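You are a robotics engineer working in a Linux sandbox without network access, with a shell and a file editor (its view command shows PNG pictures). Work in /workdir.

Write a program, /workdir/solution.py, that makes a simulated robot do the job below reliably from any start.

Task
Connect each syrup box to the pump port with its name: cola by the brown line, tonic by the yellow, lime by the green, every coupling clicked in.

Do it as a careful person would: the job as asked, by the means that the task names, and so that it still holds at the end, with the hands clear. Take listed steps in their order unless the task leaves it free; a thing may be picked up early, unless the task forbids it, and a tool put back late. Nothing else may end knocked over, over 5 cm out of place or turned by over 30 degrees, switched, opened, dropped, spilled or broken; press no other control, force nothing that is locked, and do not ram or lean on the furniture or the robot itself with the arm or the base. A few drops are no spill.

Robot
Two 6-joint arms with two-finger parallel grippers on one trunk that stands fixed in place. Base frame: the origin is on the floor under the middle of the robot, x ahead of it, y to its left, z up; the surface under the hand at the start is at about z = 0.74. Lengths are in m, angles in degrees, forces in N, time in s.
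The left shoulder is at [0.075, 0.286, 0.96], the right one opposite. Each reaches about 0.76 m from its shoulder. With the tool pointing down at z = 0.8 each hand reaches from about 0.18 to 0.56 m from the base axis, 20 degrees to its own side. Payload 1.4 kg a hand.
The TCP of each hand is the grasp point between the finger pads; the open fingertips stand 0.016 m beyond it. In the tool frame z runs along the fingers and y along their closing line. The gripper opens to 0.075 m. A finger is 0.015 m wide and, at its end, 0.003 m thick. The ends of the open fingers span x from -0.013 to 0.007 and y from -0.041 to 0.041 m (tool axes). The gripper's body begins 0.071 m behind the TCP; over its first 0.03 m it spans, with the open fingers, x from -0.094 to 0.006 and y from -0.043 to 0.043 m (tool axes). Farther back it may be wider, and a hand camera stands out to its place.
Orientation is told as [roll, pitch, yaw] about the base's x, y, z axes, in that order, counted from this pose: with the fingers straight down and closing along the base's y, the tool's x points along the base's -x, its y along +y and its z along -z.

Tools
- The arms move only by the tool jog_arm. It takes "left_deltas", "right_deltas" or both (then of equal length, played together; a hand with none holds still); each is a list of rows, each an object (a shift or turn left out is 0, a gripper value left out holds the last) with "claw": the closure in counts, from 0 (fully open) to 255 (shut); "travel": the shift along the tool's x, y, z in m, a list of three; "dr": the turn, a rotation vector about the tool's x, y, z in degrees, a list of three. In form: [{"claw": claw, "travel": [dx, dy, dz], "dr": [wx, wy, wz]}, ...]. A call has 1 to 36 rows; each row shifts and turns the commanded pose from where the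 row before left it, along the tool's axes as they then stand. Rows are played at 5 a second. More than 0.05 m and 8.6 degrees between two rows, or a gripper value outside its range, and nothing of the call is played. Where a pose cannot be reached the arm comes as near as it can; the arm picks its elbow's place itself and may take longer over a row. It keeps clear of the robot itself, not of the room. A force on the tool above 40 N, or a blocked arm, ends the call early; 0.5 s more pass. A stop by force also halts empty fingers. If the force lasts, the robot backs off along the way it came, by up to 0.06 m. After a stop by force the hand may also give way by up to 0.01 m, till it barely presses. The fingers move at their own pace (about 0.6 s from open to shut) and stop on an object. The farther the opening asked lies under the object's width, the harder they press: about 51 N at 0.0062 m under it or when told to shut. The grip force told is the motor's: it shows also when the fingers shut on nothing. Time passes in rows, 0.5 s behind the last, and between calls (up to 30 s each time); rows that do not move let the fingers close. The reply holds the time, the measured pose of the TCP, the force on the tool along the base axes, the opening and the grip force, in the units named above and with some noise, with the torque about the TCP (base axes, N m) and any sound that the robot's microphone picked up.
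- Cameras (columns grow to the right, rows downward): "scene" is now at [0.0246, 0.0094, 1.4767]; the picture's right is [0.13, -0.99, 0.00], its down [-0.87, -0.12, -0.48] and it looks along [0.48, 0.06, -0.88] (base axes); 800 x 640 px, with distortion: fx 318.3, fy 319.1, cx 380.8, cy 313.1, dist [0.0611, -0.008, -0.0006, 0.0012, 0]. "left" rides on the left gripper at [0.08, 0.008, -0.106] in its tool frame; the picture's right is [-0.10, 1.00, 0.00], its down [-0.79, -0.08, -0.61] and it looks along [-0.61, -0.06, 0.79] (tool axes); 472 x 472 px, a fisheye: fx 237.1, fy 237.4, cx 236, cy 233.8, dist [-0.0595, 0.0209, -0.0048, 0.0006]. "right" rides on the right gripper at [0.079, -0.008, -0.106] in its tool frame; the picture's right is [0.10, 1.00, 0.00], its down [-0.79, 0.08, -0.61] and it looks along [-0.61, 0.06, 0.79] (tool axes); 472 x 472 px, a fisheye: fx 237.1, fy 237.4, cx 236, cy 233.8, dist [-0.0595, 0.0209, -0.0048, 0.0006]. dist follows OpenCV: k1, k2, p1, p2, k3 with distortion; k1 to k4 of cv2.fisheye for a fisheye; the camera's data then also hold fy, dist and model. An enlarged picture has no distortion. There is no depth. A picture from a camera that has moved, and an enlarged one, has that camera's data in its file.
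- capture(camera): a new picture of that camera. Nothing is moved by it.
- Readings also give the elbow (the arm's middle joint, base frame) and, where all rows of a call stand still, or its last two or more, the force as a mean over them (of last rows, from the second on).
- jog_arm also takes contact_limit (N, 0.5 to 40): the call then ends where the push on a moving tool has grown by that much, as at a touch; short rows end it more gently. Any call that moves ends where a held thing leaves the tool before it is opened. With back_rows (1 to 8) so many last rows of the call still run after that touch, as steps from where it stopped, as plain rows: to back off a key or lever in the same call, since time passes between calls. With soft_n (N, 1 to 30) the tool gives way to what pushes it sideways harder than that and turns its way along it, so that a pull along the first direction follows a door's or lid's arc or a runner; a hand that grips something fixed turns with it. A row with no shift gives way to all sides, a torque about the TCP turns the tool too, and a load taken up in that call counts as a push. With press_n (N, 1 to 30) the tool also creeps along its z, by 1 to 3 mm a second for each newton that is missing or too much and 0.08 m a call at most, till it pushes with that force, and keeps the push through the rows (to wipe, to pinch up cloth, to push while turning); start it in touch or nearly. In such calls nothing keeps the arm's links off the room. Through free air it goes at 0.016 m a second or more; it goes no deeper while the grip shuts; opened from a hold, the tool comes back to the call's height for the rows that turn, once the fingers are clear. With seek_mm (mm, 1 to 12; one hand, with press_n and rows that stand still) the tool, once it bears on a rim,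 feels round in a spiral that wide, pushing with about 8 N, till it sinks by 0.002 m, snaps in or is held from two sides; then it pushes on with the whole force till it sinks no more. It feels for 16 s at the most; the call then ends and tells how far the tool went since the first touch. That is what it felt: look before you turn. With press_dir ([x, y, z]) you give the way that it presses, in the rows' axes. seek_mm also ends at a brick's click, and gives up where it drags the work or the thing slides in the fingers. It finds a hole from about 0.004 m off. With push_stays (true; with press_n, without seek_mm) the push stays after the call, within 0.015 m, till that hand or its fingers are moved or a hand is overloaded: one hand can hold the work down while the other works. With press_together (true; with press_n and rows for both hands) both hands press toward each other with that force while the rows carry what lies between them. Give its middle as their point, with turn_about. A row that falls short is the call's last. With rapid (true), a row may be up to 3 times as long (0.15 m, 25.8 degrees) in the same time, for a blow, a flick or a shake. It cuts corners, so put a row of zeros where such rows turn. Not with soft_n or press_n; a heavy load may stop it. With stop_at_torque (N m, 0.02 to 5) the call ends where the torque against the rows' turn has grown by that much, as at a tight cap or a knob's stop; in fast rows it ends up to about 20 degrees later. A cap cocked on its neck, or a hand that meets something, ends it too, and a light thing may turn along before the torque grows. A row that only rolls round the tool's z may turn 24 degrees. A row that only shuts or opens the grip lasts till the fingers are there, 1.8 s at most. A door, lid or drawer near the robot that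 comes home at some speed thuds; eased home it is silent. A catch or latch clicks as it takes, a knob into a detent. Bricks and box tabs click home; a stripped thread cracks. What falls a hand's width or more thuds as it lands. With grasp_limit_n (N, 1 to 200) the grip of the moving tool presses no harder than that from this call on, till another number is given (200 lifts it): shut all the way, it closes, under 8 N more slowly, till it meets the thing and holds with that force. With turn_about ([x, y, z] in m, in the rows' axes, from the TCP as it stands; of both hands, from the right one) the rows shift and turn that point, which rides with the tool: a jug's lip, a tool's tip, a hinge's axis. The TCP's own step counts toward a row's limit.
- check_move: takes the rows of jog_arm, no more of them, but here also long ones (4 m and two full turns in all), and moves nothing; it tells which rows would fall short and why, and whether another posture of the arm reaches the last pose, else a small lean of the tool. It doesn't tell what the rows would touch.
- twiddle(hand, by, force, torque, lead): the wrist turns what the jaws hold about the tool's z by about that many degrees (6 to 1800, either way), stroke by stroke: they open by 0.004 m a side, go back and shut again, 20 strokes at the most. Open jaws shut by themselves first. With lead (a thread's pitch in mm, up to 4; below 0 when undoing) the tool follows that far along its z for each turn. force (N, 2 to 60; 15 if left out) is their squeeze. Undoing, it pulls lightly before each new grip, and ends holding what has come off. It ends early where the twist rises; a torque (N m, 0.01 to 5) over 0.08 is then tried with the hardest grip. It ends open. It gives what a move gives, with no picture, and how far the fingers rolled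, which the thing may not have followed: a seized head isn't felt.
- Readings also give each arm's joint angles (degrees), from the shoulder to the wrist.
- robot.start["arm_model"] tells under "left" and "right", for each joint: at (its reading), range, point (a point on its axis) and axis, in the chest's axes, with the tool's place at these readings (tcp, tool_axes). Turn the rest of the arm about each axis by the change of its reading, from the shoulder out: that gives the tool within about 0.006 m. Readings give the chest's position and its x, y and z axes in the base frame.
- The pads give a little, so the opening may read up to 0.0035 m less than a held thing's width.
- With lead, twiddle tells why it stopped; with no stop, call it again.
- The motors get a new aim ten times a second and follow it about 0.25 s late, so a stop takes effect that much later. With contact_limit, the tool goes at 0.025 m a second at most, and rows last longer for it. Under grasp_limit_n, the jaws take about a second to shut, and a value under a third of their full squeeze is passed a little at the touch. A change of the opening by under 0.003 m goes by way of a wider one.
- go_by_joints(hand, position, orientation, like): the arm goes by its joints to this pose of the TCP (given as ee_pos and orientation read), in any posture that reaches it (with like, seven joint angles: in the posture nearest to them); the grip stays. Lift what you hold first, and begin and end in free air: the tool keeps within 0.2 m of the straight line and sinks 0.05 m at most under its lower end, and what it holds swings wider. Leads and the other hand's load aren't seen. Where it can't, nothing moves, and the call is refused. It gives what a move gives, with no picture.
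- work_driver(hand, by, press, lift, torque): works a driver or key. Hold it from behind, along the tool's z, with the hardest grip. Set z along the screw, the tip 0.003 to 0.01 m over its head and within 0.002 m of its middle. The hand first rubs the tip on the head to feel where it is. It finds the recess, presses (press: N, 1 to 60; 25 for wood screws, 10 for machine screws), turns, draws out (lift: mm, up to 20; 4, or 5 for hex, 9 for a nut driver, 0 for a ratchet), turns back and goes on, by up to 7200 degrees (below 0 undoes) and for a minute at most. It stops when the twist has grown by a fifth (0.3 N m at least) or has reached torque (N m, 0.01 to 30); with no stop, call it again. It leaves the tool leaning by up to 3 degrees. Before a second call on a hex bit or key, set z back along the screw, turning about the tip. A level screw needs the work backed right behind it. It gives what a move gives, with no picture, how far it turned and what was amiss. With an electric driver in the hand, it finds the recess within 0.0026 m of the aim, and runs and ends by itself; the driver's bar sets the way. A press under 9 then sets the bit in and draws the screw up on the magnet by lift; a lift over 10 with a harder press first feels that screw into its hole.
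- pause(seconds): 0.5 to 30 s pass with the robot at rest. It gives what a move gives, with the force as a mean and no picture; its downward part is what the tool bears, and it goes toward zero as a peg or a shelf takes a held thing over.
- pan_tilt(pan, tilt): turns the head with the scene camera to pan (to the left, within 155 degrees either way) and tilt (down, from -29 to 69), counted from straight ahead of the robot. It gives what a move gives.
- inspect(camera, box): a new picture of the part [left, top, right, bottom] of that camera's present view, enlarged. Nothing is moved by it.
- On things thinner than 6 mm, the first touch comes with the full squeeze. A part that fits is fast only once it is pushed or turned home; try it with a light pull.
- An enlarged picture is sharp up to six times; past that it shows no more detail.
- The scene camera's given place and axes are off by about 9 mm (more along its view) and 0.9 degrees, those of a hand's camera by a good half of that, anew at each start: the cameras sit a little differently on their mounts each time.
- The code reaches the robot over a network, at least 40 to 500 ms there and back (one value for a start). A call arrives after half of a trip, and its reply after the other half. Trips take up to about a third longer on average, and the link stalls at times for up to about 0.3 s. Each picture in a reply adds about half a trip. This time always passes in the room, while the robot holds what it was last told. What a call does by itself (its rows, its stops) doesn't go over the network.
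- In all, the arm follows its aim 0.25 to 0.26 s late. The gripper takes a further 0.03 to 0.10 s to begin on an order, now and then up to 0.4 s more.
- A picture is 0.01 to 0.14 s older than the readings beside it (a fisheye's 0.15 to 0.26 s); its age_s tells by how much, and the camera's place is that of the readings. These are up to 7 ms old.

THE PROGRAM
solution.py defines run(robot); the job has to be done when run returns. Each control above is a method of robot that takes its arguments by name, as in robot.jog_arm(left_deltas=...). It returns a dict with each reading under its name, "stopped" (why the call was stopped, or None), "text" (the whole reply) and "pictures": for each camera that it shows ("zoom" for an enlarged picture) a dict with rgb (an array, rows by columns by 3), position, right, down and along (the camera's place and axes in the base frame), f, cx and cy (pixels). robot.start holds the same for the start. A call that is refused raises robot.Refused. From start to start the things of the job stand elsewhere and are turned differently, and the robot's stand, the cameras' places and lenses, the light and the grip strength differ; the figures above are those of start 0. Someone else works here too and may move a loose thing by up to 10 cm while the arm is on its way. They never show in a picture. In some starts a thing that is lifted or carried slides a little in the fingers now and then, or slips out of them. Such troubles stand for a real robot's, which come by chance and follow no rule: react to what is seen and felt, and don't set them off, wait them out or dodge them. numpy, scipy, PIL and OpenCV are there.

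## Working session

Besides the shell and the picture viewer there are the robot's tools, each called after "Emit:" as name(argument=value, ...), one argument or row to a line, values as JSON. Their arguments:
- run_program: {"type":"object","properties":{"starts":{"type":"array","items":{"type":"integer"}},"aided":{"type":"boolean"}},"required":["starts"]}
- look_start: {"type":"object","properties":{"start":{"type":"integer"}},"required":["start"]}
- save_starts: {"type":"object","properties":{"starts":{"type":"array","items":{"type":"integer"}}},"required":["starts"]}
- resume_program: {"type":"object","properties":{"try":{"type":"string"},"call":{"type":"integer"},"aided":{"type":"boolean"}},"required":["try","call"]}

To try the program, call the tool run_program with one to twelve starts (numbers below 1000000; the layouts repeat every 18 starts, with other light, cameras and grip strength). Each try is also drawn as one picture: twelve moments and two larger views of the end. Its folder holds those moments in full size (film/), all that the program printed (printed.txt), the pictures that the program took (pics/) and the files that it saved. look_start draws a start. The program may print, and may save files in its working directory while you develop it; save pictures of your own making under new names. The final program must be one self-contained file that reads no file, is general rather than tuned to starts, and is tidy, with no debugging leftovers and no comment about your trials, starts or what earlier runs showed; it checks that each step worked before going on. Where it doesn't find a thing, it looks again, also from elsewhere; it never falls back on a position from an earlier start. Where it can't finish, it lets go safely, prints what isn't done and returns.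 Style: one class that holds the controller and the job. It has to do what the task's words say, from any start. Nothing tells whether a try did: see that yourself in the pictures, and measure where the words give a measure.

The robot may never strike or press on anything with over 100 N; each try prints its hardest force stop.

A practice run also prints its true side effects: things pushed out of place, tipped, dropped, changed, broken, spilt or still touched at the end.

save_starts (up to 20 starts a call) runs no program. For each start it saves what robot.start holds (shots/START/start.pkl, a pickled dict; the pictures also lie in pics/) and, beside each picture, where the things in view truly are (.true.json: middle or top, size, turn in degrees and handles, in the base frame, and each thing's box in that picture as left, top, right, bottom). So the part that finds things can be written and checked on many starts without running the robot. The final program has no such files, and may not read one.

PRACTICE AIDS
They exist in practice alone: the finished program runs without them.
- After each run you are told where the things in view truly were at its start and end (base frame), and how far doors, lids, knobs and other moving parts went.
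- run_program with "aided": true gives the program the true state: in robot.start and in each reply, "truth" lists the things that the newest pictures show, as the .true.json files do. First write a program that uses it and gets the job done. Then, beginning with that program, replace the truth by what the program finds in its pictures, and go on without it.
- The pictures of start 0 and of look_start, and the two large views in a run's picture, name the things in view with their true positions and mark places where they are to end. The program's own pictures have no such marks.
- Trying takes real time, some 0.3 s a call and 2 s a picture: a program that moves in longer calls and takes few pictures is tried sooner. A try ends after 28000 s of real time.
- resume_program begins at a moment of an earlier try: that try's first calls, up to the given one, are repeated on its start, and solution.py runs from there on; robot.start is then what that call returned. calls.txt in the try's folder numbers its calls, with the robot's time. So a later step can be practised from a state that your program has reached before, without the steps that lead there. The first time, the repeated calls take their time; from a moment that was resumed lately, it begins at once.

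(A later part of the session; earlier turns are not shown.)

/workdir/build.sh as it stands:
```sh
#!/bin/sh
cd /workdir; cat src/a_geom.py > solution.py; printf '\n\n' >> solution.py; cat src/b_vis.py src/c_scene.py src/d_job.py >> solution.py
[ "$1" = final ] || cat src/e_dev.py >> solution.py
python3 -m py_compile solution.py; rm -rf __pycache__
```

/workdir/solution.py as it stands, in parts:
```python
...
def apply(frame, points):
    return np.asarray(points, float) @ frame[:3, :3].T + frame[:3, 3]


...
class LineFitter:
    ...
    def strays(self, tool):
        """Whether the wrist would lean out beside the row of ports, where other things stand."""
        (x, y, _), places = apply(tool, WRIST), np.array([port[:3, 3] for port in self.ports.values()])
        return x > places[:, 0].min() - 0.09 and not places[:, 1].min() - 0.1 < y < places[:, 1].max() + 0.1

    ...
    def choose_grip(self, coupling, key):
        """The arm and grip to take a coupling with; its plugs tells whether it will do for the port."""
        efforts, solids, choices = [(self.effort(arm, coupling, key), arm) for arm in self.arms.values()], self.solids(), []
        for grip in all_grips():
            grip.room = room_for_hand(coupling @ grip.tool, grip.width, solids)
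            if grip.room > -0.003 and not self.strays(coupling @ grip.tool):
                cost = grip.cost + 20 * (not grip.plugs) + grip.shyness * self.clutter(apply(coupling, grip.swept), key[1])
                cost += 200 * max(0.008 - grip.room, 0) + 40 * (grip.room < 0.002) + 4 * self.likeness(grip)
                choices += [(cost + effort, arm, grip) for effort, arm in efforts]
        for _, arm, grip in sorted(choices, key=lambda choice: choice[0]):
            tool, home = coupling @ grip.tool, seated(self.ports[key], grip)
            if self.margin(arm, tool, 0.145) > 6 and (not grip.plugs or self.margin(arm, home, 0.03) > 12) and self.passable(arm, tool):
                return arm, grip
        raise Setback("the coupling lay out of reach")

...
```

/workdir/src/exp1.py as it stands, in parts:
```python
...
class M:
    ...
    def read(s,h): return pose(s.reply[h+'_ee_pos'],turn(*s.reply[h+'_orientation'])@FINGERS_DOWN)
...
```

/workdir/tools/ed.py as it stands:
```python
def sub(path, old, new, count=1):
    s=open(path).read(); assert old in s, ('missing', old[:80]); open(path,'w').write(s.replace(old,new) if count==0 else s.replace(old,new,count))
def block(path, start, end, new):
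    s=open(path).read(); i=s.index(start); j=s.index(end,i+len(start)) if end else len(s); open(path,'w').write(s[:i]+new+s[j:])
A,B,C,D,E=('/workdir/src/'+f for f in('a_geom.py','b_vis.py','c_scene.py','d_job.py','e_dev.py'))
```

```bash
cd /workdir && cp -r src src_032 && python3 - <<'E'
exec(open('tools/ed.py').read())
sub(D, '''            if grip.room > -0.003 and not self.strays(coupling @ grip.tool):
                cost = grip.cost + 20 * (not grip.plugs) + grip.shyness * self.clutter(apply(coupling, grip.swept), key[1])
''', '''            if grip.room < -0.003 or self.strays(coupling @ grip.tool):
                continue
            clutter = self.clutter(apply(coupling, grip.swept), key[1])
            # The opening does not tell one hose from two that cross, so a hose is taken only where it lies alone.
            if clutter < 0.1 or not grip.by_hose:
                cost = grip.cost + 20 * (not grip.plugs) + grip.shyness * clutter
''')
E
./build.sh final && wc -l solution.py && grep -n "#" solution.py && grep -n "print\|open(\|pickle\|log(" solution.py; python3 -m pyflakes solution.py 2>&1 | head; cat src/b_vis.py
```

```text
1330 solution.py
14:# The logarithms of red over green and of green over blue that wood usually has.
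17:# The coupling, in its own frame: x toward the nose, z up, origin in the middle of the eight-sided body.
22:# Between what the gripper's opening reads when it holds the body by two flat sides, and when it holds the hose.
24:# A port, in its own frame: x into the hole, z up, origin in the hole's mouth.
27:# What stands behind a port: its half width and top, the spacing of its kind, how far back the name lies on it,
28:# the name's sizes in mm, and the height and half length of the level edges on its front.
38:# Cuts across a finger, in the tool's frame: z, the x of its front edge, its thickness.
48:# ---------------------------------------------------------------- poses and kinematics
138:# ---------------------------------------------------------------- cameras
179:# ---------------------------------------------------------------- picture processing
357:# ---------------------------------------------------------------- the coupling, seen from a hand
424:# ---------------------------------------------------------------- the fingers, seen from their hand
465:# ---------------------------------------------------------------- ports
575:# ---------------------------------------------------------------- the table, seen from above
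673:# ---------------------------------------------------------------- room for the hand
745:# ---------------------------------------------------------------- the job
767:        # The grips that have just failed to take the coupling at work, and the ports and hands of failed plugging.
769:        # The coupling at work: where it lay, its pose in the hand, its port as that hand sees it, whether it clicked.
788:    # ------------------------------------------------------------ moving the arm at work
862:    # ------------------------------------------------------------ looking
954:    # ------------------------------------------------------------ taking up and laying down
1000:            # The opening does not tell one hose from two that cross, so a hose is taken only where it lies alone.
1092:    # ------------------------------------------------------------ plugging in
1252:    # ------------------------------------------------------------ the whole job
182:    return np.log(cv2.GaussianBlur(rgb.astype(np.float32), (0, 0), blur) + 10)
1290:                print(f"{key[1]} {key[0]}: {setback}")
1322:                    return print("All three lines are connected and every coupling has clicked in.")
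1324:            print(setback)
1326:            print(f"Not done: the {LINES[name]} line is not connected to the {name} {kind} port.")
python3.13: No module named pyflakes
# ---------------------------------------------------------------- picture processing

def log_image(rgb, blur=1.0):
    return np.log(cv2.GaussianBlur(rgb.astype(np.float32), (0, 0), blur) + 10)


def sample(image, pixels):
    """Bilinear values at an array of pixels of shape (rows, columns, 2)."""
    return cv2.remap(image, np.float32(pixels), None, cv2.INTER_LINEAR, borderMode=cv2.BORDER_REPLICATE)


def peaks(score, size, least):
    return np.nonzero((score == ndimage.maximum_filter(score, size)) & (score > least))


def tints(rgb, blur=1.0, table=True):
    """For each line colour, how strongly each pixel has it, from 0 (like the wood where table is set) to 1."""
    logs = log_image(rgb, blur)
    hues = logs[..., :2] - logs[..., 1:]
    wood = ((hues > [-0.03, 0.13]) & (hues < [0.35, 0.55])).all(axis=2) & table

    def against(part):
        light, enough = logs[part, 0], part.sum() > 200 + 0.1 * wood.sum()
        usual = np.median(hues[part][light >= np.percentile(light, 60)], axis=0) if enough else WOOD_HUES
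        return cv2.split(hues - np.float32(usual))

    red, yellow = against(wood)
    shade_red, shade_yellow = against(wood & (cv2.dilate(rgb.max(axis=2), np.ones((5, 5))) < 242))
    return {"green": np.clip(np.minimum((-red - 0.12) / 0.33, (yellow + 0.13) / 0.2), 0, 1),
            "brown": np.clip((shade_red - 0.5 * np.maximum(shade_yellow - 0.05, 0) - 0.04) / 0.22, 0, 1),
            "yellow": np.clip(np.minimum((yellow - np.abs(red) - 0.08) / 0.35, (red + 0.25) / 0.1), 0, 1)}


def covered(picture, points):
    """Marks the pixels inside the convex outline of points given in the camera's frame."""
    hull = cv2.convexHull(np.int32(np.clip(project(picture, points), -9999, 9999)))
    return cv2.fillConvexPoly(np.zeros(picture["rgb"].shape[:2], np.uint8), hull, 1) > 0


def edge_maps(rgb, blur, bins=8):
    """The strength, from 0 to 1, of edges across each of several directions."""
    down, right = np.gradient(log_image(rgb, blur) - log_image(rgb, 3 * blur), axis=(0, 1))
    maps = []
    for angle in np.arange(bins) * np.pi / bins:
        across = np.linalg.norm(right * np.cos(angle) + down * np.sin(angle), axis=2)
        along = np.linalg.norm(down * np.cos(angle) - right * np.sin(angle), axis=2)
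        strength = np.maximum(across - along, 0).astype(np.float32) * blur
        maps.append(strength / (strength + 0.06))
    return maps


def direction_bins(normals, maps):
    return np.rint(np.arctan2(normals[:, 1], normals[:, 0]) * len(maps) / np.pi).astype(int) % len(maps)


def pixel_normals(picture, frame, points, tangents):
    """Pixels of a model's edge points, and the directions across the edges there."""
    pixels = project(picture, apply(frame, points))
    along = project(picture, apply(frame, points + 1e-4 * tangents)) - pixels
    along /= np.maximum(np.linalg.norm(along, axis=1, keepdims=True), 1e-12)
    return pixels, np.c_[along[:, 1], -along[:, 0]]


def shifted_views(image, pixels, reach, stride):
    """For each pixel, the image's values over a square grid of shifts."""
    shifts = np.arange(-reach, reach + 1, stride)
    columns = np.clip(np.rint(pixels[:, :1]).astype(int) + shifts, 0, image.shape[1] - 1)
    rows = np.clip(np.rint(pixels[:, 1:]).astype(int) + shifts, 0, image.shape[0] - 1)
    return image[rows[:, :, None], columns[:, None, :]]


def slid(picture, frame, shift):
    """The frame moved at its depth so that its picture shifts by so many pixels."""
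    return pose(np.r_[np.asarray(shift) * frame[2, 3] / picture["f"], 0]) @ frame


def deeper(frame, distance):
    """The frame moved away from the camera along its line of sight."""
    return pose(distance * frame[:3, 3] / np.linalg.norm(frame[:3, 3])) @ frame


def around_outline(pixels, distance):
    """Pixels spread over the convex outline of the given ones, and pixels at a distance outside it."""
    hull = cv2.convexHull(np.float32(pixels))[:, 0]
    hull, middle = np.r_[hull, hull[:1]], (hull.min(axis=0) + hull.max(axis=0)) / 2
    lengths = np.r_[0, np.cumsum(np.linalg.norm(np.diff(hull, axis=0), axis=1))]
    spokes = np.transpose([np.interp(np.arange(20) * lengths[-1] / 20, lengths, values) for values in hull.T]) - middle
    outward = spokes / np.linalg.norm(spokes, axis=1, keepdims=True)
    return middle + np.r_[0.8 * spokes, 0.4 * spokes[::2]], middle + spokes + distance * outward


def match_edges(picture, model, guesses, window, tint=None):
    """Of the guessed poses, each slid about by up to window, the one whose edges fit best, and how well.

    With tint, a pose counts for more where that image is bright inside the model's outline and dark around it.
    """
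    scale = picture["f"] / guesses[0][2, 3]
    reach, stride = int(window * scale), max(1, int(round(0.0005 * scale)))
    maps = edge_maps(picture["rgb"], max(1.2, 0.0003 * scale))
    edges = model(inverse(guesses[0])[:3, 3])
    best = (guesses[0], -1.0)
    for guess in guesses:
        pixels, normals = pixel_normals(picture, guess, *edges)
        bins = direction_bins(normals, maps)
        score = sum(shifted_views(maps[k], pixels[bins == k], reach, stride).sum(axis=0) for k in set(bins)) / len(bins)
        if tint is not None:
            inside, outside = (shifted_views(tint, part, reach, stride).mean(axis=0) for part in around_outline(pixels, 0.003 * scale))
            score = np.sqrt(score * (0.05 + 0.95 * np.maximum(inside - outside, 0)))
        row, column = np.unravel_index(score.argmax(), score.shape)
        if score[row, column] > best[1]:
            best = (slid(picture, guess, stride * np.array([column, row]) - reach), score[row, column])
    return best


def nearest_edges(image, pixels, normals, reach):
    """How far along each normal the best edge lies, and its strength."""
    steps = np.arange(-reach - 1, reach + 1.1, 0.5)
    lines = pixels[:, None] + steps[:, None] * normals[:, None]
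    along = normals[:, None, ::-1] * [1, -1]
    profiles = np.mean([sample(image, lines + side * along) for side in (-1.5, 0, 1.5)], axis=0)
    strength = np.linalg.norm(profiles[:, 2:] - profiles[:, :-2], axis=2)
    peaks = (strength[:, 1:-1] >= strength[:, :-2]) & (strength[:, 1:-1] >= strength[:, 2:])
    merit = peaks * np.sqrt(strength[:, 1:-1]) * np.exp(-0.5 * (steps[2:-2] / reach) ** 2)
    best, index = merit.argmax(axis=1), np.arange(len(pixels))
    before, peak, after = (strength[index, best + k] for k in range(3))
    fine = 0.25 * (before - after) / np.minimum(before - 2 * peak + after, -1e-9)
    height, width = image.shape[:2]
    inside = ((pixels > 3) & (pixels < [width - 4, height - 4])).all(axis=1) & peaks.any(axis=1)
    return steps[best + 2] + np.clip(fine, -0.5, 0.5), np.where(inside, peak, 0)


def fit_edges(picture, model, frame, expected, spread, reaches, clear=None):
    """Fits a model's edges to a picture. Gives its pose in the camera's frame and the share of edges found.

    model(eye) lists the edge points and tangents that show from eye; spread tells how far each of the six
    coordinates may stray from the expected pose; clear marks the pixels that nothing else hides.
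    """
    image = np.sqrt(cv2.GaussianBlur(picture["rgb"].astype(np.float32), (0, 0), 0.8))
    for reach in reaches:
        points, tangents = model(inverse(frame)[:3, 3])
        if clear is not None:
            shown = cv2.remap(clear, np.float32([project(picture, apply(frame, points))]), None, cv2.INTER_NEAREST)[0] > 0
            points, tangents = points[shown], tangents[shown]
        if len(points) < 8:
            return frame, 0.0
        pixels, normals = pixel_normals(picture, frame, points, tangents)
        distance, strength = nearest_edges(image, pixels, normals, reach)
        targets, trust = pixels + distance[:, None] * normals, np.clip((strength - 0.05) / 0.25, 0, 1)

        def misses(step):
            return np.sum((project(picture, apply(nudged(frame, step), points)) - targets) * normals, axis=1)

        slopes = np.transpose([(misses(1e-6 * unit) + distance) / 1e-6 for unit in np.eye(6)])
        step, drift = np.zeros(6), offset(expected, frame)
        for _ in range(6):
            weights = 0.3 * trust / (1 + ((slopes @ step - distance) / (0.3 * reach)) ** 2)
            step = np.linalg.solve(slopes.T @ (slopes * weights[:, None]) + np.diag(spread ** -2.0),
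                                   slopes.T @ (weights * distance) - drift / spread ** 2)
        found = np.mean(trust * (np.abs(misses(step)) < 1.2))
        frame = nudged(frame, step)
    return frame, found


def spread(millimetres, degrees):
    return np.r_[np.ones(3) * millimetres / 1000, np.radians(np.ones(3) * degrees)]


def along_segment(start, end, count):
    fractions = (np.arange(count)[:, None] + 0.75) / (count + 0.5)
    span = np.subtract(end, start)
    return start + fractions * span, np.tile(span / np.linalg.norm(span), (count, 1))


def joined(edges):
    points, tangents = zip(*edges)
    return np.vstack(points), np.vstack(tangents)


# ---------------------------------------------------------------- the coupling, seen from a hand

def coupling_edges(eye):
    """The edges of the bevelled eight-sided body that show from eye."""
    half, radius = BODY_LENGTH / 2, BODY_WIDTH / 2
    profile = np.array([(-half, 0), (-half, radius - REAR_BEVEL), (REAR_BEVEL - half, radius),
                        (half - FRONT_BEVEL, radius), (half, radius - FRONT_BEVEL), (half, 0)])

    def vertex(ring, side):
        angle, reach = (side - 0.5) * np.pi / 4, profile[ring, 1] / np.cos(np.pi / 8)
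        return np.array([profile[ring, 0], reach * np.sin(angle), reach * np.cos(angle)])

    def shows(band, side):
        (run, rise), angle = profile[band + 1] - profile[band], side * np.pi / 4
        return (eye - vertex(band, side)) @ [-rise, run * np.sin(angle), run * np.cos(angle)] > 0

    edges = []
    for side in range(8):
        if shows(2, side) or shows(2, side - 1):
            edges.append(along_segment(vertex(2, side), vertex(3, side), 8))
        for ring in range(1, 5):
            if side != 4 and (shows(ring - 1, side) or shows(ring, side)):
                edges.append(along_segment(vertex(ring, side), vertex(ring, side + 1), 5))
    return joined(edges)


def fit_coupling(picture, tint, guesses, window, freedom):
    """The best fit of a coupling from the guessed poses, how well its colour and outline match, the share of edges found.

    Tipped a little about its rear upper edge it looks much the same from behind, so that is tried too.
    """
    def best_fit(frames):
        return max((fit_edges(picture, coupling_edges, frame, frame, freedom, (5, 4, 3, 2, 2)) for frame in frames), key=lambda fit: fit[1])

    (coloured, score), (plain, _) = (match_edges(picture, coupling_edges, guesses, window, image) for image in (tint, None))
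    first, edge = best_fit([coloured, plain]), np.array([-BODY_LENGTH / 2, 0, BODY_WIDTH / 2])
    second = best_fit(first[0] @ pose(edge, turn(pitch=pitch)) @ pose(-edge) for pitch in (-5, 5))
    frame, found = second if second[1] > first[1] + 0.03 else first
    return frame, score, found


def find_lying_coupling(picture, colour, expected, window):
    """The pose, in the camera's frame, of a coupling on the table near the expected one, and how sure that is.

    Where the widest search fits ill, it is made again for a coupling that its hose holds up and rolls off its side.
    """
    def guesses(frame, yaws, depths, roll=0, pitch=0):
        return [deeper(frame @ pose(rotation=turn(roll, pitch, yaw)), depth) for yaw in yaws for depth in depths]

    tint, frame, fits = tints(picture["rgb"], 1.5)[colour], expected, []
    for lean in ((0, 0), (15, 12), (-15, 12), (0, 14), (15, 26), (-15, 26)):
        if window > 0.01:
            rough = guesses(expected, (0, -9, 9, -18, 18), (0, -0.015, 0.015, -0.03, 0.03, 0.045), *lean)
            frame, _ = match_edges(picture, coupling_edges, rough, window, tint)
        fits.append(fit_coupling(picture, tint, guesses(frame, (0, -5, 5), (0, -0.006, 0.006)), 0.008, spread(10, [3, 3, 6])))
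        if window < 0.03 or fits[-1][2] > 0.75:
            break
    return max(fits, key=lambda fit: fit[2] + 0.08 * (fit is fits[0]))


def find_held_coupling(picture, colour, expected, window):
    """The pose, in the camera's frame, of a coupling between the fingers, and how sure that is."""
    turns = itertools.product([0], range(-9, 10, 3)) if window < 0.008 else itertools.product((0, -8, 8), range(-28, 29, 4))
    guesses = [deeper(expected @ pose(rotation=turn(roll, pitch)), depth) for roll, pitch in turns for depth in (0, -0.8 * window, 0.8 * window)]
    return fit_coupling(picture, tints(picture["rgb"], 1.5)[colour], guesses, window, spread(5, [4, 4, 2]))


# ---------------------------------------------------------------- the fingers, seen from their hand

def finger_edges(width):
    """The outline of both fingertips in the tool's frame."""
    edges = []
    for side in (1, -1):
        (tip, tip_front, tip_outer), (knee, knee_front, knee_outer) = finger_sections(width, side)[:2]
        edges += [along_segment(tip, tip_outer, 6), along_segment(tip, tip_front, 6),
                  along_segment(tip_front, knee_front, 10), along_segment(tip_outer, (tip_outer + 2 * knee_outer) / 3, 10)]
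    return joined(edges)


def find_fingers(picture, expected, width):
    """The pose of the tool in its camera's frame, and the share of the fingers' outline found."""
    guesses = [deeper(expected, depth) for depth in np.arange(-0.012, 0.0121, 0.002)]
    frame, score = match_edges(picture, lambda eye: finger_edges(width), guesses, 0.014)
    frame, found = fit_edges(picture, lambda eye: finger_edges(width), frame, frame, spread(5, 0.3), (4, 3, 2, 2))
    return frame, score, found


def finger_sections(width, side):
    """For each cut across a finger: its inner back corner, inner front corner and outer back corner."""
    return np.array([[(FINGER_CORNER[0], side * width / 2, z), (front, side * width / 2, z),
                      (FINGER_CORNER[0], side * (width / 2 + thickness), z)] for z, front, thickness in FINGER_CUTS])


def clear_of_hand(picture, tool, width, held=None):
    """Marks the pixels that neither the gripper nor the coupling in it hides; poses are in the camera's frame."""
    parts = [apply(tool, list(itertools.product((0.007, -0.09), (-0.045, 0.045), (-0.06, -0.075))))]
    for side in (1, -1):
        sections = finger_sections(width, side)
        parts += [apply(tool, sections[k:k + 2].reshape(-1, 3)) for k in range(len(sections) - 1)]
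    if held is not None:
        ring = np.array([(0, np.cos(angle), np.sin(angle)) for angle in (np.arange(8) + 0.5) * np.pi / 4])
        for back, front, radius in ((-0.05, 0, 0.006), (-BODY_LENGTH / 2, BODY_LENGTH / 2, 0.0098), (0, NOSE_TIP, 0.0047)):
            parts.append(apply(held, np.r_[radius * ring + [back, 0, 0], radius * ring + [front, 0, 0]]))
    hidden, size = np.any([covered(picture, part) for part in parts], axis=0), int(0.012 * picture["f"]) + 1
    hidden = cv2.dilate(np.uint8(hidden), cv2.getStructuringElement(cv2.MORPH_ELLIPSE, (size, size)))
    return np.pad(1 - hidden[1:-1, 1:-1], 1)


# ---------------------------------------------------------------- ports

def face_view(picture, frame, image, half_size, pitch):
    """The image as it would look head-on in the plane x = 0 of a frame, with the y and z of each pixel."""
    y, z = np.meshgrid(*(np.arange(half, -half, -pitch) for half in half_size))
    pixels = project(picture, apply(frame, np.c_[np.zeros(y.size), y.ravel(), z.ravel()])).reshape(*y.shape, 2)
    return cv2.remap(image, np.float32(pixels), None, cv2.INTER_LINEAR), y, z


def hole_scores(picture, frame, half_size, clear=None, least=0.6):
    """How much each place in a frame's plane x = 0 looks like a dark hole in a white block, with its y and z.

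    A place counts for less where clear marks a smaller share of it than least.
    """
    pitch = 0.0008
    whiteness = log_image(picture["rgb"])[..., 2]
    shown = np.ones_like(whiteness) if clear is None else clear.astype(np.float32)
    view, y, z = face_view(picture, frame, np.dstack([shown, shown * whiteness, shown * whiteness ** 2]), half_size, pitch)
    radius = np.hypot(*np.mgrid[-14:15, -14:15]) * pitch
    parts = []
    for area in (radius < 0.7 * HOLE_RADIUS, (radius > 1.3 * HOLE_RADIUS) & (radius < 0.011)):
        share, first, second = cv2.split(cv2.filter2D(view, -1, np.float32(area) / area.sum(), borderType=cv2.BORDER_CONSTANT))
        mean = first / np.maximum(share, 1e-6)
        parts.append((share, mean, np.sqrt(np.maximum(second / np.maximum(share, 1e-6) - mean ** 2, 0))))
    (hole_share, hole, hole_noise), (ring_share, ring, ring_noise) = parts
    score = (ring - hole) / (np.abs(ring - hole) + 2 * hole_noise + 2 * ring_noise + 0.2)
    return score * np.clip(hole_share / least, 0, 1) * np.clip(ring_share / (0.75 * least), 0, 1), y, z


def hole_edges(centre=0.0, count=72):
    angles = np.arange(count) * 2 * np.pi / count
    sine, cosine, zero = np.sin(angles), np.cos(angles), np.zeros(count)
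    return np.c_[zero, centre + HOLE_RADIUS * cosine, HOLE_RADIUS * sine], np.c_[zero, -sine, cosine]


def find_hole(picture, expected, clear, known):
    """The pose, in the camera's frame, of a port near the expected one, and how sure that is.

    Where its place is well known already, a small part of the hole will do.
    """
    window, least, depth = (0.008, 0.3, 1.5) if known else (0.018, 0.5, 15)
    scores, y, z = hole_scores(picture, expected, (window + 0.012, window + 0.012), clear, least)
    best = np.argmax(scores * (np.hypot(y, z) < window))
    frame = expected @ pose([0, y.flat[best], z.flat[best]])
    frame, found = fit_edges(picture, lambda eye: hole_edges(), frame, frame, spread([depth, 15, 15], 0.1), (8, 5, 3, 2, 2), clear)
    return frame, scores.flat[best], found


def row_turn(picture, frame, corners, rolls, yaws, clear=True):
    """The turn of a frame that lays its y along the long straight edges of what lies between the corners."""
    down, right = np.gradient(log_image(picture["rgb"])[..., 1])
    strength, region = np.abs(down), covered(picture, apply(frame, corners))
    above, below = np.roll(strength, 1, axis=0), np.roll(strength, -1, axis=0)
    rows, columns = np.nonzero(region & clear & (strength > np.maximum(1.5 * np.abs(right), 0.02)) & (strength > np.maximum(above, below)))
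    above, strength, below, side = above[rows, columns], strength[rows, columns], below[rows, columns], down[rows, columns] > 0
    lines = rays(picture, np.c_[columns, rows + 0.5 * (above - below) / (above - 2 * strength + below)]) @ frame[:3, :3]

    def sharpness(rotation):
        ahead, _, up = (lines @ rotation).T
        bins = np.int32(3 * picture["f"] * (np.arctan2(up, ahead) + 2.5 + 3.5 * side))
        return np.sum(ndimage.gaussian_filter1d(np.bincount(bins, strength / (strength + 0.05), 1), 2.0) ** 2)

    return pose(rotation=max((turn(roll, 0, yaw) for roll in rolls for yaw in yaws), key=sharpness))


def station_edges(kind, places, free):
    """The edges of a row of ports at places along y, some of them free, and of the wall behind them."""
    body, block, edges = BODIES[kind], BLOCK_WIDTH / 2, [hole_edges(y, 16) for y in free]
    for y in places:
        edges.append(along_segment((0.001, y - 0.01, -block), (0.001, y + 0.01, -block), 8))
        edges += [along_segment((0.001, side, -0.01), (0.001, side, 0.01), 8) for side in (y - block, y + block)]
        edges += [along_segment((BLOCK_DEPTH, y - half, z), (BLOCK_DEPTH, y + half, z), 24) for z, half in body.level_edges]
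    sides = np.array([places - body.half_width, places + body.half_width])
    for side in sides.flat if kind == "box" else (sides.min(), sides.max()):
        edges.append(along_segment((BLOCK_DEPTH, side, -0.035), (BLOCK_DEPTH, side, 0.03), 12))
    return joined(edges)


def station_corners(kind, places):
    """The corners of a block that holds the front part of a row of ports."""
    body = BODIES[kind]
    sides = min(places) - body.half_width - 0.008, max(places) + body.half_width + 0.008
    return list(itertools.product((0.01, 0.07), sides, (-HOLE_HEIGHT - 0.002, body.top)))


def find_station(picture, kind, places, free, expected, clear):
    """The pose, in the camera's frame, of the port at place 0 in a row of ports, and how sure that is."""
    scores, y, z = hole_scores(picture, expected, (np.abs(places).max() + 0.06, 0.045), clear)
    anchors = [(scores[at] - 2 * abs(y[at] - place), expected @ pose([0, y[at], z[at]]), pose([0, -place, 0]))
               for at in zip(*peaks(scores, 15, 0.45)) for place in free if abs(y[at] - place) < 0.11]
    if not anchors:
        return expected, 0.0, 0.0
    anchors = sorted(anchors, key=lambda anchor: -anchor[0])[:8]
    level = row_turn(picture, anchors[0][1] @ anchors[0][2], station_corners(kind, places),
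                     np.arange(-7, 7.1, 0.25), range(-16, 17), clear)
    edges, maps = station_edges(kind, places, free), np.array(edge_maps(picture["rgb"], 1.8))

    def score(guess):
        pixels, normals = pixel_normals(picture, guess, *edges)
        columns, rows = np.clip(np.rint(pixels).astype(int), 0, np.subtract(clear.shape[::-1], 1)).T
        return np.mean(np.where(clear[rows, columns], maps[direction_bins(normals, maps), rows, columns], 0.15))

    guess = max((deeper(hole, depth) @ level @ pose(rotation=turn(pitch=pitch)) @ along for _, hole, along in anchors
                 for depth in np.arange(-0.04, 0.041, 0.004) for pitch in (0, -3, 3)),
                key=lambda guess: score(guess) - 0.5 * abs(offset(expected, guess)[1]))
    frame, found = fit_edges(picture, lambda eye: edges, guess, pose(guess[:3, 3], (expected @ level)[:3, :3]),
                             spread(15, [0.4, 1.5, 0.6]), (4, 4, 3, 2, 2), clear)
    return frame, score(frame), found
```

Emit:
run_program(
  starts=[240,241,242,243,244,245,246,247,248,249,250,251],
)

```text
start 240: the program ran to its end; ended at 409 s after 316 calls; force stops 1, the hardest at 40 N; side effects: none; picture: runs/033_start240/film.png
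truly, at the start (base frame, m): green line middle [0.428, 0.033, 0.744]; green coupling middle [0.434, 0.299, 0.749], turned 176.0 degrees; green coupling middle [0.421, -0.233, 0.749], turned 176.0 degrees; brown line middle [0.378, 0.033, 0.744]; brown coupling middle [0.375, 0.299, 0.749], turned 178.0 degrees; brown coupling middle [0.382, -0.233, 0.749], turned 178.0 degrees; yellow line middle [0.288, 0.031, 0.744]; yellow coupling middle [0.292, 0.296, 0.749], turned 176.0 degrees; yellow coupling middle [0.284, -0.236, 0.749], turned 176.0 degrees; syrup pump unit middle [0.562, -0.125, 0.794], turned -90.0 degrees; lime syrup box middle [0.571, 0.1, 0.786], turned -90.0 degrees; tonic syrup box middle [0.571, 0.205, 0.786], turned -90.0 degrees; small purple bottle middle [0.35, -0.565, 0.802], turned 5.0 degrees; small green bottle middle [0.265, -0.565, 0.802], turned -14.0 degrees; bitters leaflet middle [0.685, -0.392, 0.873], turned 0.0 degrees; cola syrup box middle [0.571, 0.31, 0.786], turned -90.0 degrees
truly, at the end (base frame, m): green line middle [0.376, -0.022, 0.764]; green coupling middle [0.477, 0.101, 0.782], turned -128.0 degrees; green coupling middle [0.477, -0.126, 0.782], turned -148.0 degrees; brown line middle [0.37, 0.127, 0.76]; brown coupling middle [0.477, 0.31, 0.782], turned -126.0 degrees; brown coupling middle [0.476, -0.045, 0.781], turned -137.0 degrees; yellow line middle [0.383, -0.001, 0.77]; yellow coupling middle [0.477, 0.204, 0.782], turned -78.0 degrees; yellow coupling middle [0.477, -0.204, 0.782], turned -101.0 degrees; small green bottle middle [0.265, -0.565, 0.802], turned -14.0 degrees; teal takeaway box left front ear middle [0.307, 0.473, 0.741], turned to 0.0 degrees (shut 90.0, open 0.0); small purple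 bottle middle [0.35, -0.565, 0.802], turned 5.0 degrees; teal takeaway box left side middle [0.307, 0.578, 0.741], turned to 0.0 degrees (shut 90.0, open 0.0); teal takeaway box wall top middle [0.405, 0.451, 0.741], turned to 0.0 degrees (shut 90.0, open 0.0); teal takeaway box inner wall middle [0.405, 0.429, 0.741], turned to 0.0 degrees (shut 90.0, open 0.0); teal takeaway box front wall middle [0.405, 0.474, 0.741], turned to -0.0 degrees (shut 90.0, open 0.0)
truly, parts that move: teal takeaway box left front ear turns from 90 (shut) to 0 (open) degrees: 0 at the start, 0 to 0 on the way, 0 at the end; teal takeaway box left side turns from 90 (shut) to 0 (open) degrees: 0 at the start, 0 to 0 on the way, 0 at the end; teal takeaway box wall top turns from 90 (shut) to 0 (open) degrees: 0 at the start, 0 to 0 on the way, 0 at the end; teal takeaway box inner wall turns from 90 (shut) to 0 (open) degrees: 0 at the start, 0 to 0 on the way, 0 at the end; teal takeaway box front wall turns from 90 (shut) to 0 (open) degrees: -0 at the start, -0 to -0 on the way, -0 at the end; teal takeaway box right front ear turns from 90 (shut) to 0 (open) degrees: 0 at the start, 0 to 0 on the way, 0 at the end
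COLA pump: the nose could not be brought before the hole
LIME box: the fingers did not get round the coupling
LIME box: stopped in row 4 (left hand): the force on the tool passed its limit at 40 N (the readings are from after the stop); the commanded pose is now the measured one
All three lines are connected and every coupling has clicked in.

start 241: the program ran to its end; ended at 300 s after 217 calls; force stops 0; side effects: none; picture: runs/033_start241/film.png
truly, at the start (base frame, m): green line middle [0.429, 0.061, 0.744]; green coupling middle [0.429, 0.327, 0.749], turned 177.0 degrees; green coupling middle [0.428, -0.205, 0.749], turned 177.0 degrees; brown line middle [0.385, 0.064, 0.744]; brown coupling middle [0.384, 0.33, 0.749], turned 177.0 degrees; brown coupling middle [0.386, -0.202, 0.749], turned 177.0 degrees; yellow line middle [0.301, 0.054, 0.744]; yellow coupling middle [0.321, 0.319, 0.749], turned 172.0 degrees; yellow coupling middle [0.28, -0.211, 0.749], turned 173.0 degrees; syrup pump unit middle [0.547, -0.094, 0.794], turned -92.0 degrees; lime syrup box middle [0.571, 0.1, 0.786], turned -90.0 degrees; tonic syrup box middle [0.571, 0.205, 0.786], turned -90.0 degrees; cola syrup box middle [0.571, 0.31, 0.786], turned -90.0 degrees; teal takeaway box inner wall middle [0.405, 0.429, 0.741], turned to 0.0 degrees (shut 90.0, open 0.0)
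truly, at the end (base frame, m): green line middle [0.357, 0.033, 0.762]; green coupling middle [0.477, 0.1, 0.782], turned -109.0 degrees; green coupling middle [0.477, -0.101, 0.782], turned -150.0 degrees; brown line middle [0.367, 0.129, 0.759]; brown coupling middle [0.477, 0.31, 0.782], turned -13.0 degrees; brown coupling middle [0.476, -0.021, 0.782], turned -151.0 degrees; yellow line middle [0.374, 0.012, 0.762]; yellow coupling middle [0.477, 0.204, 0.782], turned -56.0 degrees; yellow coupling middle [0.476, -0.18, 0.782], turned -112.0 degrees; small green bottle middle [0.265, -0.565, 0.802], turned -14.0 degrees; teal takeaway box left front ear middle [0.307, 0.473, 0.741], turned to 0.0 degrees (shut 90.0, open 0.0); small purple bottle middle [0.35, -0.565, 0.802], turned 5.0 degrees; teal takeaway box left side middle [0.307, 0.578, 0.741], turned to 0.0 degrees (shut 90.0, open 0.0); teal takeaway box wall top middle [0.405, 0.451, 0.741], turned to 0.0 degrees (shut 90.0, open 0.0); teal takeaway box front wall middle [0.405, 0.474, 0.741], turned to -0.0 degrees (shut 90.0, open 0.0); teal takeaway box inner wall middle [0.405, 0.429, 0.741], turned to 0.0 degrees (shut 90.0, open 0.0)
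truly, parts that move: teal takeaway box inner wall turns from 90 (shut) to 0 (open) degrees: 0 at the start, 0 to 0 on the way, 0 at the end; teal takeaway box left front ear turns from 90 (shut) to 0 (open) degrees: 0 at the start, 0 to 0 on the way, 0 at the end; teal takeaway box left side turns from 90 (shut) to 0 (open) degrees: 0 at the start, 0 to 0 on the way, 0 at the end; teal takeaway box wall top turns from 90 (shut) to 0 (open) degrees: 0 at the start, 0 to 0 on the way, 0 at the end; teal takeaway box front wall turns from 90 (shut) to 0 (open) degrees: -0 at the start, -0 to -0 on the way, -0 at the end; teal takeaway box left back ear turns from 90 (shut) to 0 (open) degrees: 0 at the start, 0 to 0 on the way, 0 at the end; teal takeaway box right front ear turns from 90 (shut) to 0 (open) degrees: 0 at the start, 0 to 0 on the way, 0 at the end
All three lines are connected and every coupling has clicked in.

start 242: the program ran to its end; ended at 338 s after 213 calls; force stops 0; side effects: none; picture: runs/033_start242/film.png
truly, at the start (base frame, m): green line middle [0.478, 0.03, 0.744]; green coupling middle [0.48, 0.296, 0.749], turned 177.0 degrees; green coupling middle [0.476, -0.236, 0.749], turned 176.0 degrees; brown line middle [0.431, 0.074, 0.744]; brown coupling middle [0.438, 0.34, 0.749], turned 176.0 degrees; brown coupling middle [0.424, -0.192, 0.749], turned 175.0 degrees; yellow line middle [0.366, 0.039, 0.744]; yellow coupling middle [0.391, 0.304, 0.749], turned 171.0 degrees; yellow coupling middle [0.34, -0.226, 0.749], turned 172.0 degrees; syrup pump unit middle [0.594, -0.13, 0.794], turned -93.0 degrees; lime syrup box middle [0.621, 0.1, 0.786], turned -90.0 degrees; tonic syrup box middle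 [0.621, 0.205, 0.786], turned -90.0 degrees
truly, at the end (base frame, m): green line middle [0.412, 0.012, 0.762]; green coupling middle [0.527, 0.1, 0.782], turned -74.0 degrees; green coupling middle [0.527, -0.135, 0.782], turned -105.0 degrees; brown line middle [0.431, 0.111, 0.761]; brown coupling middle [0.527, 0.31, 0.782], turned -68.0 degrees; brown coupling middle [0.526, -0.056, 0.782], turned -110.0 degrees; yellow line middle [0.436, -0.005, 0.765]; yellow coupling middle [0.527, 0.204, 0.782], turned -64.0 degrees; yellow coupling middle [0.526, -0.214, 0.782], turned -102.0 degrees; small green bottle middle [0.315, -0.565, 0.802], turned -14.0 degrees; teal takeaway box left front ear middle [0.357, 0.473, 0.741], turned to 0.0 degrees (shut 90.0, open 0.0); small purple bottle middle [0.4, -0.565, 0.802], turned 5.0 degrees; teal takeaway box left side middle [0.357, 0.578, 0.741], turned to 0.0 degrees (shut 90.0, open 0.0); teal takeaway box wall top middle [0.455, 0.451, 0.741], turned to 0.0 degrees (shut 90.0, open 0.0); teal takeaway box front wall middle [0.455, 0.474, 0.741], turned to -0.0 degrees (shut 90.0, open 0.0); teal takeaway box inner wall middle [0.455, 0.429, 0.741], turned to 0.0 degrees (shut 90.0, open 0.0)
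truly, parts that move: teal takeaway box left front ear turns from 90 (shut) to 0 (open) degrees: 0 at the start, 0 to 0 on the way, 0 at the end; teal takeaway box left side turns from 90 (shut) to 0 (open) degrees: 0 at the start, 0 to 0 on the way, 0 at the end; teal takeaway box wall top turns from 90 (shut) to 0 (open) degrees: 0 at the start, 0 to 0 on the way, 0 at the end; teal takeaway box front wall turns from 90 (shut) to 0 (open) degrees: -0 at the start, -0 to -0 on the way, -0 at the end; teal takeaway box inner wall turns from 90 (shut) to 0 (open) degrees: 0 at the start, 0 to 0 on the way, 0 at the end; teal takeaway box left back ear turns from 90 (shut) to 0 (open) degrees: 0 at the start, 0 to 0 on the way, 0 at the end; teal takeaway box right front ear turns from 90 (shut) to 0 (open) degrees: 0 at the start, 0 to 0 on the way, 0 at the end
All three lines are connected and every coupling has clicked in.

start 243: the program ran to its end; ended at 321 s after 237 calls; force stops 0; side effects: none; picture: runs/033_start243/film.png
truly, at the start (base frame, m): green line middle [0.447, 0.146, 0.744]; green coupling middle [0.453, 0.412, 0.749], turned 176.0 degrees; green coupling middle [0.441, -0.12, 0.749], turned 176.0 degrees; brown line middle [0.387, 0.18, 0.744]; brown coupling middle [0.375, 0.446, 0.749], turned 180.0 degrees; brown coupling middle [0.4, -0.086, 0.749], turned 180.0 degrees; yellow line middle [0.339, 0.169, 0.744]; yellow coupling middle [0.336, 0.435, 0.749], turned 177.0 degrees; yellow coupling middle [0.341, -0.097, 0.749], turned 178.0 degrees; teal takeaway box left front ear middle [0.307, 0.573, 0.741], turned to 0.0 degrees (shut 90.0, open 0.0); teal takeaway box inner wall middle [0.405, 0.529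, 0.741], turned to 0.0 degrees (shut 90.0, open 0.0); teal takeaway box wall top middle [0.405, 0.552, 0.741], turned to 0.0 degrees (shut 90.0, open 0.0); teal takeaway box front wall middle [0.405, 0.575, 0.741], turned to -0.0 degrees (shut 90.0, open 0.0); teal takeaway box left side middle [0.306, 0.678, 0.741], turned to 0.0 degrees (shut 90.0, open 0.0); teal takeaway box middle [0.405, 0.678, 0.741], turned 0.0 degrees; syrup pump unit middle [0.554, -0.003, 0.794], turned -92.0 degrees
truly, at the end (base frame, m): green line middle [0.358, 0.13, 0.761]; green coupling middle [0.477, 0.2, 0.782], turned -88.0 degrees; green coupling middle [0.477, -0.007, 0.781], turned -165.0 degrees; brown line middle [0.369, 0.228, 0.759]; brown coupling middle [0.477, 0.41, 0.782], turned -15.0 degrees; brown coupling middle [0.477, 0.073, 0.782], turned 140.0 degrees; yellow line middle [0.377, 0.109, 0.762]; yellow coupling middle [0.477, 0.304, 0.782], turned 10.0 degrees; yellow coupling middle [0.477, -0.086, 0.782], turned -116.0 degrees; small green bottle middle [0.265, -0.465, 0.802], turned -14.0 degrees; small purple bottle middle [0.35, -0.465, 0.802], turned 5.0 degrees; small blue bottle middle [0.265, -0.575, 0.802], turned -7.0 degrees; small orange bottle middle [0.35, -0.575, 0.802], turned 9.0 degrees; teal takeaway box left front ear middle [0.307, 0.573, 0.741], turned to 0.0 degrees (shut 90.0, open 0.0); teal takeaway box inner wall middle [0.405, 0.529, 0.741], turned to 0.0 degrees (shut 90.0, open 0.0); teal takeaway box wall top middle [0.405, 0.552, 0.741], turned to 0.0 degrees (shut 90.0, open 0.0)
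truly, parts that move: teal takeaway box left front ear turns from 90 (shut) to 0 (open) degrees: 0 at the start, 0 to 0 on the way, 0 at the end; teal takeaway box inner wall turns from 90 (shut) to 0 (open) degrees: 0 at the start, 0 to 0 on the way, 0 at the end; teal takeaway box wall top turns from 90 (shut) to 0 (open) degrees: 0 at the start, 0 to 0 on the way, 0 at the end; teal takeaway box front wall turns from 90 (shut) to 0 (open) degrees: -0 at the start, -0 to -0 on the way, -0 at the end; teal takeaway box left side turns from 90 (shut) to 0 (open) degrees: 0 at the start, 0 to 0 on the way, -0 at the end; teal takeaway box right front ear turns from 90 (shut) to 0 (open) degrees: 0 at the start, 0 to 0 on the way, 0 at the end
All three lines are connected and every coupling has clicked in.

start 244: the program ran to its end; ended at 317 s after 215 calls; force stops 0; side effects: none; picture: runs/033_start244/film.png
truly, at the start (base frame, m): green line middle [0.472, 0.043, 0.744]; green coupling middle [0.473, 0.309, 0.749], turned 177.0 degrees; green coupling middle [0.471, -0.223, 0.749], turned 177.0 degrees; brown line middle [0.435, 0.05, 0.744]; brown coupling middle [0.435, 0.316, 0.749], turned 178.0 degrees; brown coupling middle [0.435, -0.216, 0.749], turned 177.0 degrees; yellow line middle [0.363, 0.071, 0.744]; yellow coupling middle [0.33, 0.334, 0.749], turned -176.0 degrees; yellow coupling middle [0.396, -0.194, 0.749], turned -175.0 degrees; syrup pump unit middle [0.608, -0.112, 0.794], turned -97.0 degrees; lime syrup box middle [0.621, 0.1, 0.786], turned -90.0 degrees; tonic syrup box middle [0.621, 0.205, 0.786], turned -90.0 degrees; teal takeaway box inner wall middle [0.455, 0.429, 0.741], turned to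 0.0 degrees (shut 90.0, open 0.0); teal takeaway box left front ear middle [0.357, 0.473, 0.741], turned to 0.0 degrees (shut 90.0, open 0.0); cola syrup box middle [0.621, 0.31, 0.786], turned -90.0 degrees; teal takeaway box wall top middle [0.455, 0.451, 0.741], turned to 0.0 degrees (shut 90.0, open 0.0)
truly, at the end (base frame, m): green line middle [0.411, 0.022, 0.762]; green coupling middle [0.527, 0.1, 0.782], turned -106.0 degrees; green coupling middle [0.527, -0.12, 0.782], turned -137.0 degrees; brown line middle [0.422, 0.124, 0.759]; brown coupling middle [0.527, 0.31, 0.782], turned -125.0 degrees; brown coupling middle [0.527, -0.04, 0.782], turned -160.0 degrees; yellow line middle [0.431, 0.002, 0.763]; yellow coupling middle [0.527, 0.204, 0.782], turned -54.0 degrees; yellow coupling middle [0.526, -0.199, 0.782], turned -124.0 degrees; small green bottle middle [0.315, -0.565, 0.802], turned -14.0 degrees; teal takeaway box left front ear middle [0.357, 0.473, 0.741], turned to 0.0 degrees (shut 90.0, open 0.0); small purple bottle middle [0.4, -0.565, 0.802], turned 5.0 degrees; teal takeaway box left side middle [0.357, 0.578, 0.741], turned to 0.0 degrees (shut 90.0, open 0.0); teal takeaway box wall top middle [0.455, 0.451, 0.741], turned to 0.0 degrees (shut 90.0, open 0.0); teal takeaway box front wall middle [0.455, 0.474, 0.741], turned to -0.0 degrees (shut 90.0, open 0.0); teal takeaway box inner wall middle [0.455, 0.429, 0.741], turned to 0.0 degrees (shut 90.0, open 0.0)
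truly, parts that move: teal takeaway box inner wall turns from 90 (shut) to 0 (open) degrees: 0 at the start, 0 to 0 on the way, 0 at the end; teal takeaway box left front ear turns from 90 (shut) to 0 (open) degrees: 0 at the start, 0 to 0 on the way, 0 at the end; teal takeaway box wall top turns from 90 (shut) to 0 (open) degrees: 0 at the start, 0 to 0 on the way, 0 at the end; teal takeaway box left side turns from 90 (shut) to 0 (open) degrees: 0 at the start, 0 to 0 on the way, 0 at the end; teal takeaway box front wall turns from 90 (shut) to 0 (open) degrees: -0 at the start, -0 to -0 on the way, -0 at the end; teal takeaway box left back ear turns from 90 (shut) to 0 (open) degrees: 0 at the start, 0 to 0 on the way, 0 at the end; teal takeaway box right front ear turns from 90 (shut) to 0 (open) degrees: 0 at the start, 0 to 0 on the way, 0 at the end
All three lines are connected and every coupling has clicked in.

start 245: the program ran to its end; ended at 341 s after 240 calls; force stops 0; side effects: none; picture: runs/033_start245/film.png
truly, at the start (base frame, m): green line middle [0.497, 0.038, 0.744]; green coupling middle [0.513, 0.304, 0.749], turned 174.0 degrees; green coupling middle [0.482, -0.227, 0.749], turned 174.0 degrees; brown line middle [0.445, 0.013, 0.744]; brown coupling middle [0.447, 0.28, 0.749], turned 177.0 degrees; brown coupling middle [0.444, -0.252, 0.749], turned 176.0 degrees; yellow line middle [0.357, 0.026, 0.744]; yellow coupling middle [0.381, 0.291, 0.749], turned 172.0 degrees; yellow coupling middle [0.332, -0.239, 0.749], turned 172.0 degrees; syrup pump unit middle [0.603, -0.179, 0.794], turned -96.0 degrees; lime syrup box middle [0.621, 0.05, 0.786], turned -90.0 degrees; tonic syrup box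 middle [0.621, 0.155, 0.786], turned -90.0 degrees; small green bottle middle [0.315, -0.615, 0.802], turned -14.0 degrees; small purple bottle middle [0.4, -0.615, 0.802], turned 5.0 degrees; teal takeaway box inner wall middle [0.455, 0.379, 0.741], turned to 0.0 degrees (shut 90.0, open 0.0); teal takeaway box left front ear middle [0.357, 0.423, 0.741], turned to 0.0 degrees (shut 90.0, open 0.0)
truly, at the end (base frame, m): green line middle [0.404, -0.019, 0.76]; green coupling middle [0.527, 0.05, 0.782], turned -153.0 degrees; green coupling middle [0.513, -0.167, 0.781], turned 172.0 degrees; brown line middle [0.416, 0.077, 0.759]; brown coupling middle [0.527, 0.259, 0.782], turned -103.0 degrees; brown coupling middle [0.522, -0.088, 0.782], turned 155.0 degrees; yellow line middle [0.419, -0.041, 0.762]; yellow coupling middle [0.527, 0.154, 0.782], turned -55.0 degrees; yellow coupling middle [0.504, -0.246, 0.782], turned 130.0 degrees; teal takeaway box left front ear middle [0.357, 0.423, 0.741], turned to 0.0 degrees (shut 90.0, open 0.0); teal takeaway box left side middle [0.357, 0.528, 0.741], turned to 0.0 degrees (shut 90.0, open 0.0); small green bottle middle [0.315, -0.615, 0.802], turned -14.0 degrees; small purple bottle middle [0.4, -0.615, 0.802], turned 5.0 degrees; teal takeaway box front wall middle [0.455, 0.424, 0.741], turned to -0.0 degrees (shut 90.0, open 0.0); teal takeaway box wall top middle [0.455, 0.401, 0.741], turned to 0.0 degrees (shut 90.0, open 0.0); teal takeaway box left back ear middle [0.357, 0.631, 0.741], turned to 0.0 degrees (shut 90.0, open 0.0)
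truly, parts that move: teal takeaway box inner wall turns from 90 (shut) to 0 (open) degrees: 0 at the start, 0 to 0 on the way, 0 at the end; teal takeaway box left front ear turns from 90 (shut) to 0 (open) degrees: 0 at the start, 0 to 0 on the way, 0 at the end; teal takeaway box left side turns from 90 (shut) to 0 (open) degrees: 0 at the start, 0 to 0 on the way, 0 at the end; teal takeaway box front wall turns from 90 (shut) to 0 (open) degrees: -0 at the start, -0 to -0 on the way, -0 at the end; teal takeaway box wall top turns from 90 (shut) to 0 (open) degrees: 0 at the start, 0 to 0 on the way, 0 at the end; teal takeaway box left back ear turns from 90 (shut) to 0 (open) degrees: 0 at the start, 0 to 0 on the way, 0 at the end; teal takeaway box right front ear turns from 90 (shut) to 0 (open) degrees: 0 at the start, 0 to 0 on the way, 0 at the end
All three lines are connected and every coupling has clicked in.

start 246: the program ran to its end; ended at 359 s after 289 calls; force stops 2, the hardest at 44 N; side effects: none; picture: runs/033_start246/film.png
truly, at the start (base frame, m): green line middle [0.43, 0.049, 0.744]; green coupling middle [0.436, 0.315, 0.749], turned 176.0 degrees; green coupling middle [0.424, -0.217, 0.749], turned 176.0 degrees; brown line middle [0.385, 0.05, 0.744]; brown coupling middle [0.385, 0.316, 0.749], turned 178.0 degrees; brown coupling middle [0.385, -0.216, 0.749], turned 177.0 degrees; yellow line middle [0.323, 0.079, 0.744]; yellow coupling middle [0.332, 0.345, 0.749], turned 175.0 degrees; yellow coupling middle [0.314, -0.187, 0.749], turned 175.0 degrees; lime syrup box middle [0.571, 0.1, 0.786], turned -90.0 degrees; tonic syrup box middle [0.571, 0.205, 0.786], turned -90.0 degrees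; syrup pump unit middle [0.554, -0.119, 0.794], turned -96.0 degrees; cola syrup box middle [0.571, 0.31, 0.786], turned -90.0 degrees; teal takeaway box inner wall middle [0.405, 0.429, 0.741], turned to 0.0 degrees (shut 90.0, open 0.0); teal takeaway box wall top middle [0.405, 0.451, 0.741], turned to 0.0 degrees (shut 90.0, open 0.0); teal takeaway box left front ear middle [0.307, 0.473, 0.741], turned to 0.0 degrees (shut 90.0, open 0.0)
truly, at the end (base frame, m): green line middle [0.359, 0.021, 0.762]; green coupling middle [0.477, 0.101, 0.782], turned -104.0 degrees; green coupling middle [0.474, -0.125, 0.782], turned -173.0 degrees; brown line middle [0.375, 0.118, 0.759]; brown coupling middle [0.477, 0.309, 0.782], turned -78.0 degrees; brown coupling middle [0.476, -0.045, 0.782], turned 166.0 degrees; yellow line middle [0.38, 0.001, 0.763]; yellow coupling middle [0.477, 0.204, 0.782], turned -39.0 degrees; yellow coupling middle [0.472, -0.204, 0.782], turned -103.0 degrees; small green bottle middle [0.265, -0.565, 0.802], turned -14.0 degrees; teal takeaway box left front ear middle [0.307, 0.473, 0.741], turned to 0.0 degrees (shut 90.0, open 0.0); small purple bottle middle [0.35, -0.565, 0.802], turned 5.0 degrees; teal takeaway box left side middle [0.307, 0.578, 0.741], turned to 0.0 degrees (shut 90.0, open 0.0); teal takeaway box wall top middle [0.405, 0.451, 0.741], turned to 0.0 degrees (shut 90.0, open 0.0); teal takeaway box front wall middle [0.405, 0.474, 0.741], turned to -0.0 degrees (shut 90.0, open 0.0); teal takeaway box inner wall middle [0.405, 0.429, 0.741], turned to 0.0 degrees (shut 90.0, open 0.0)
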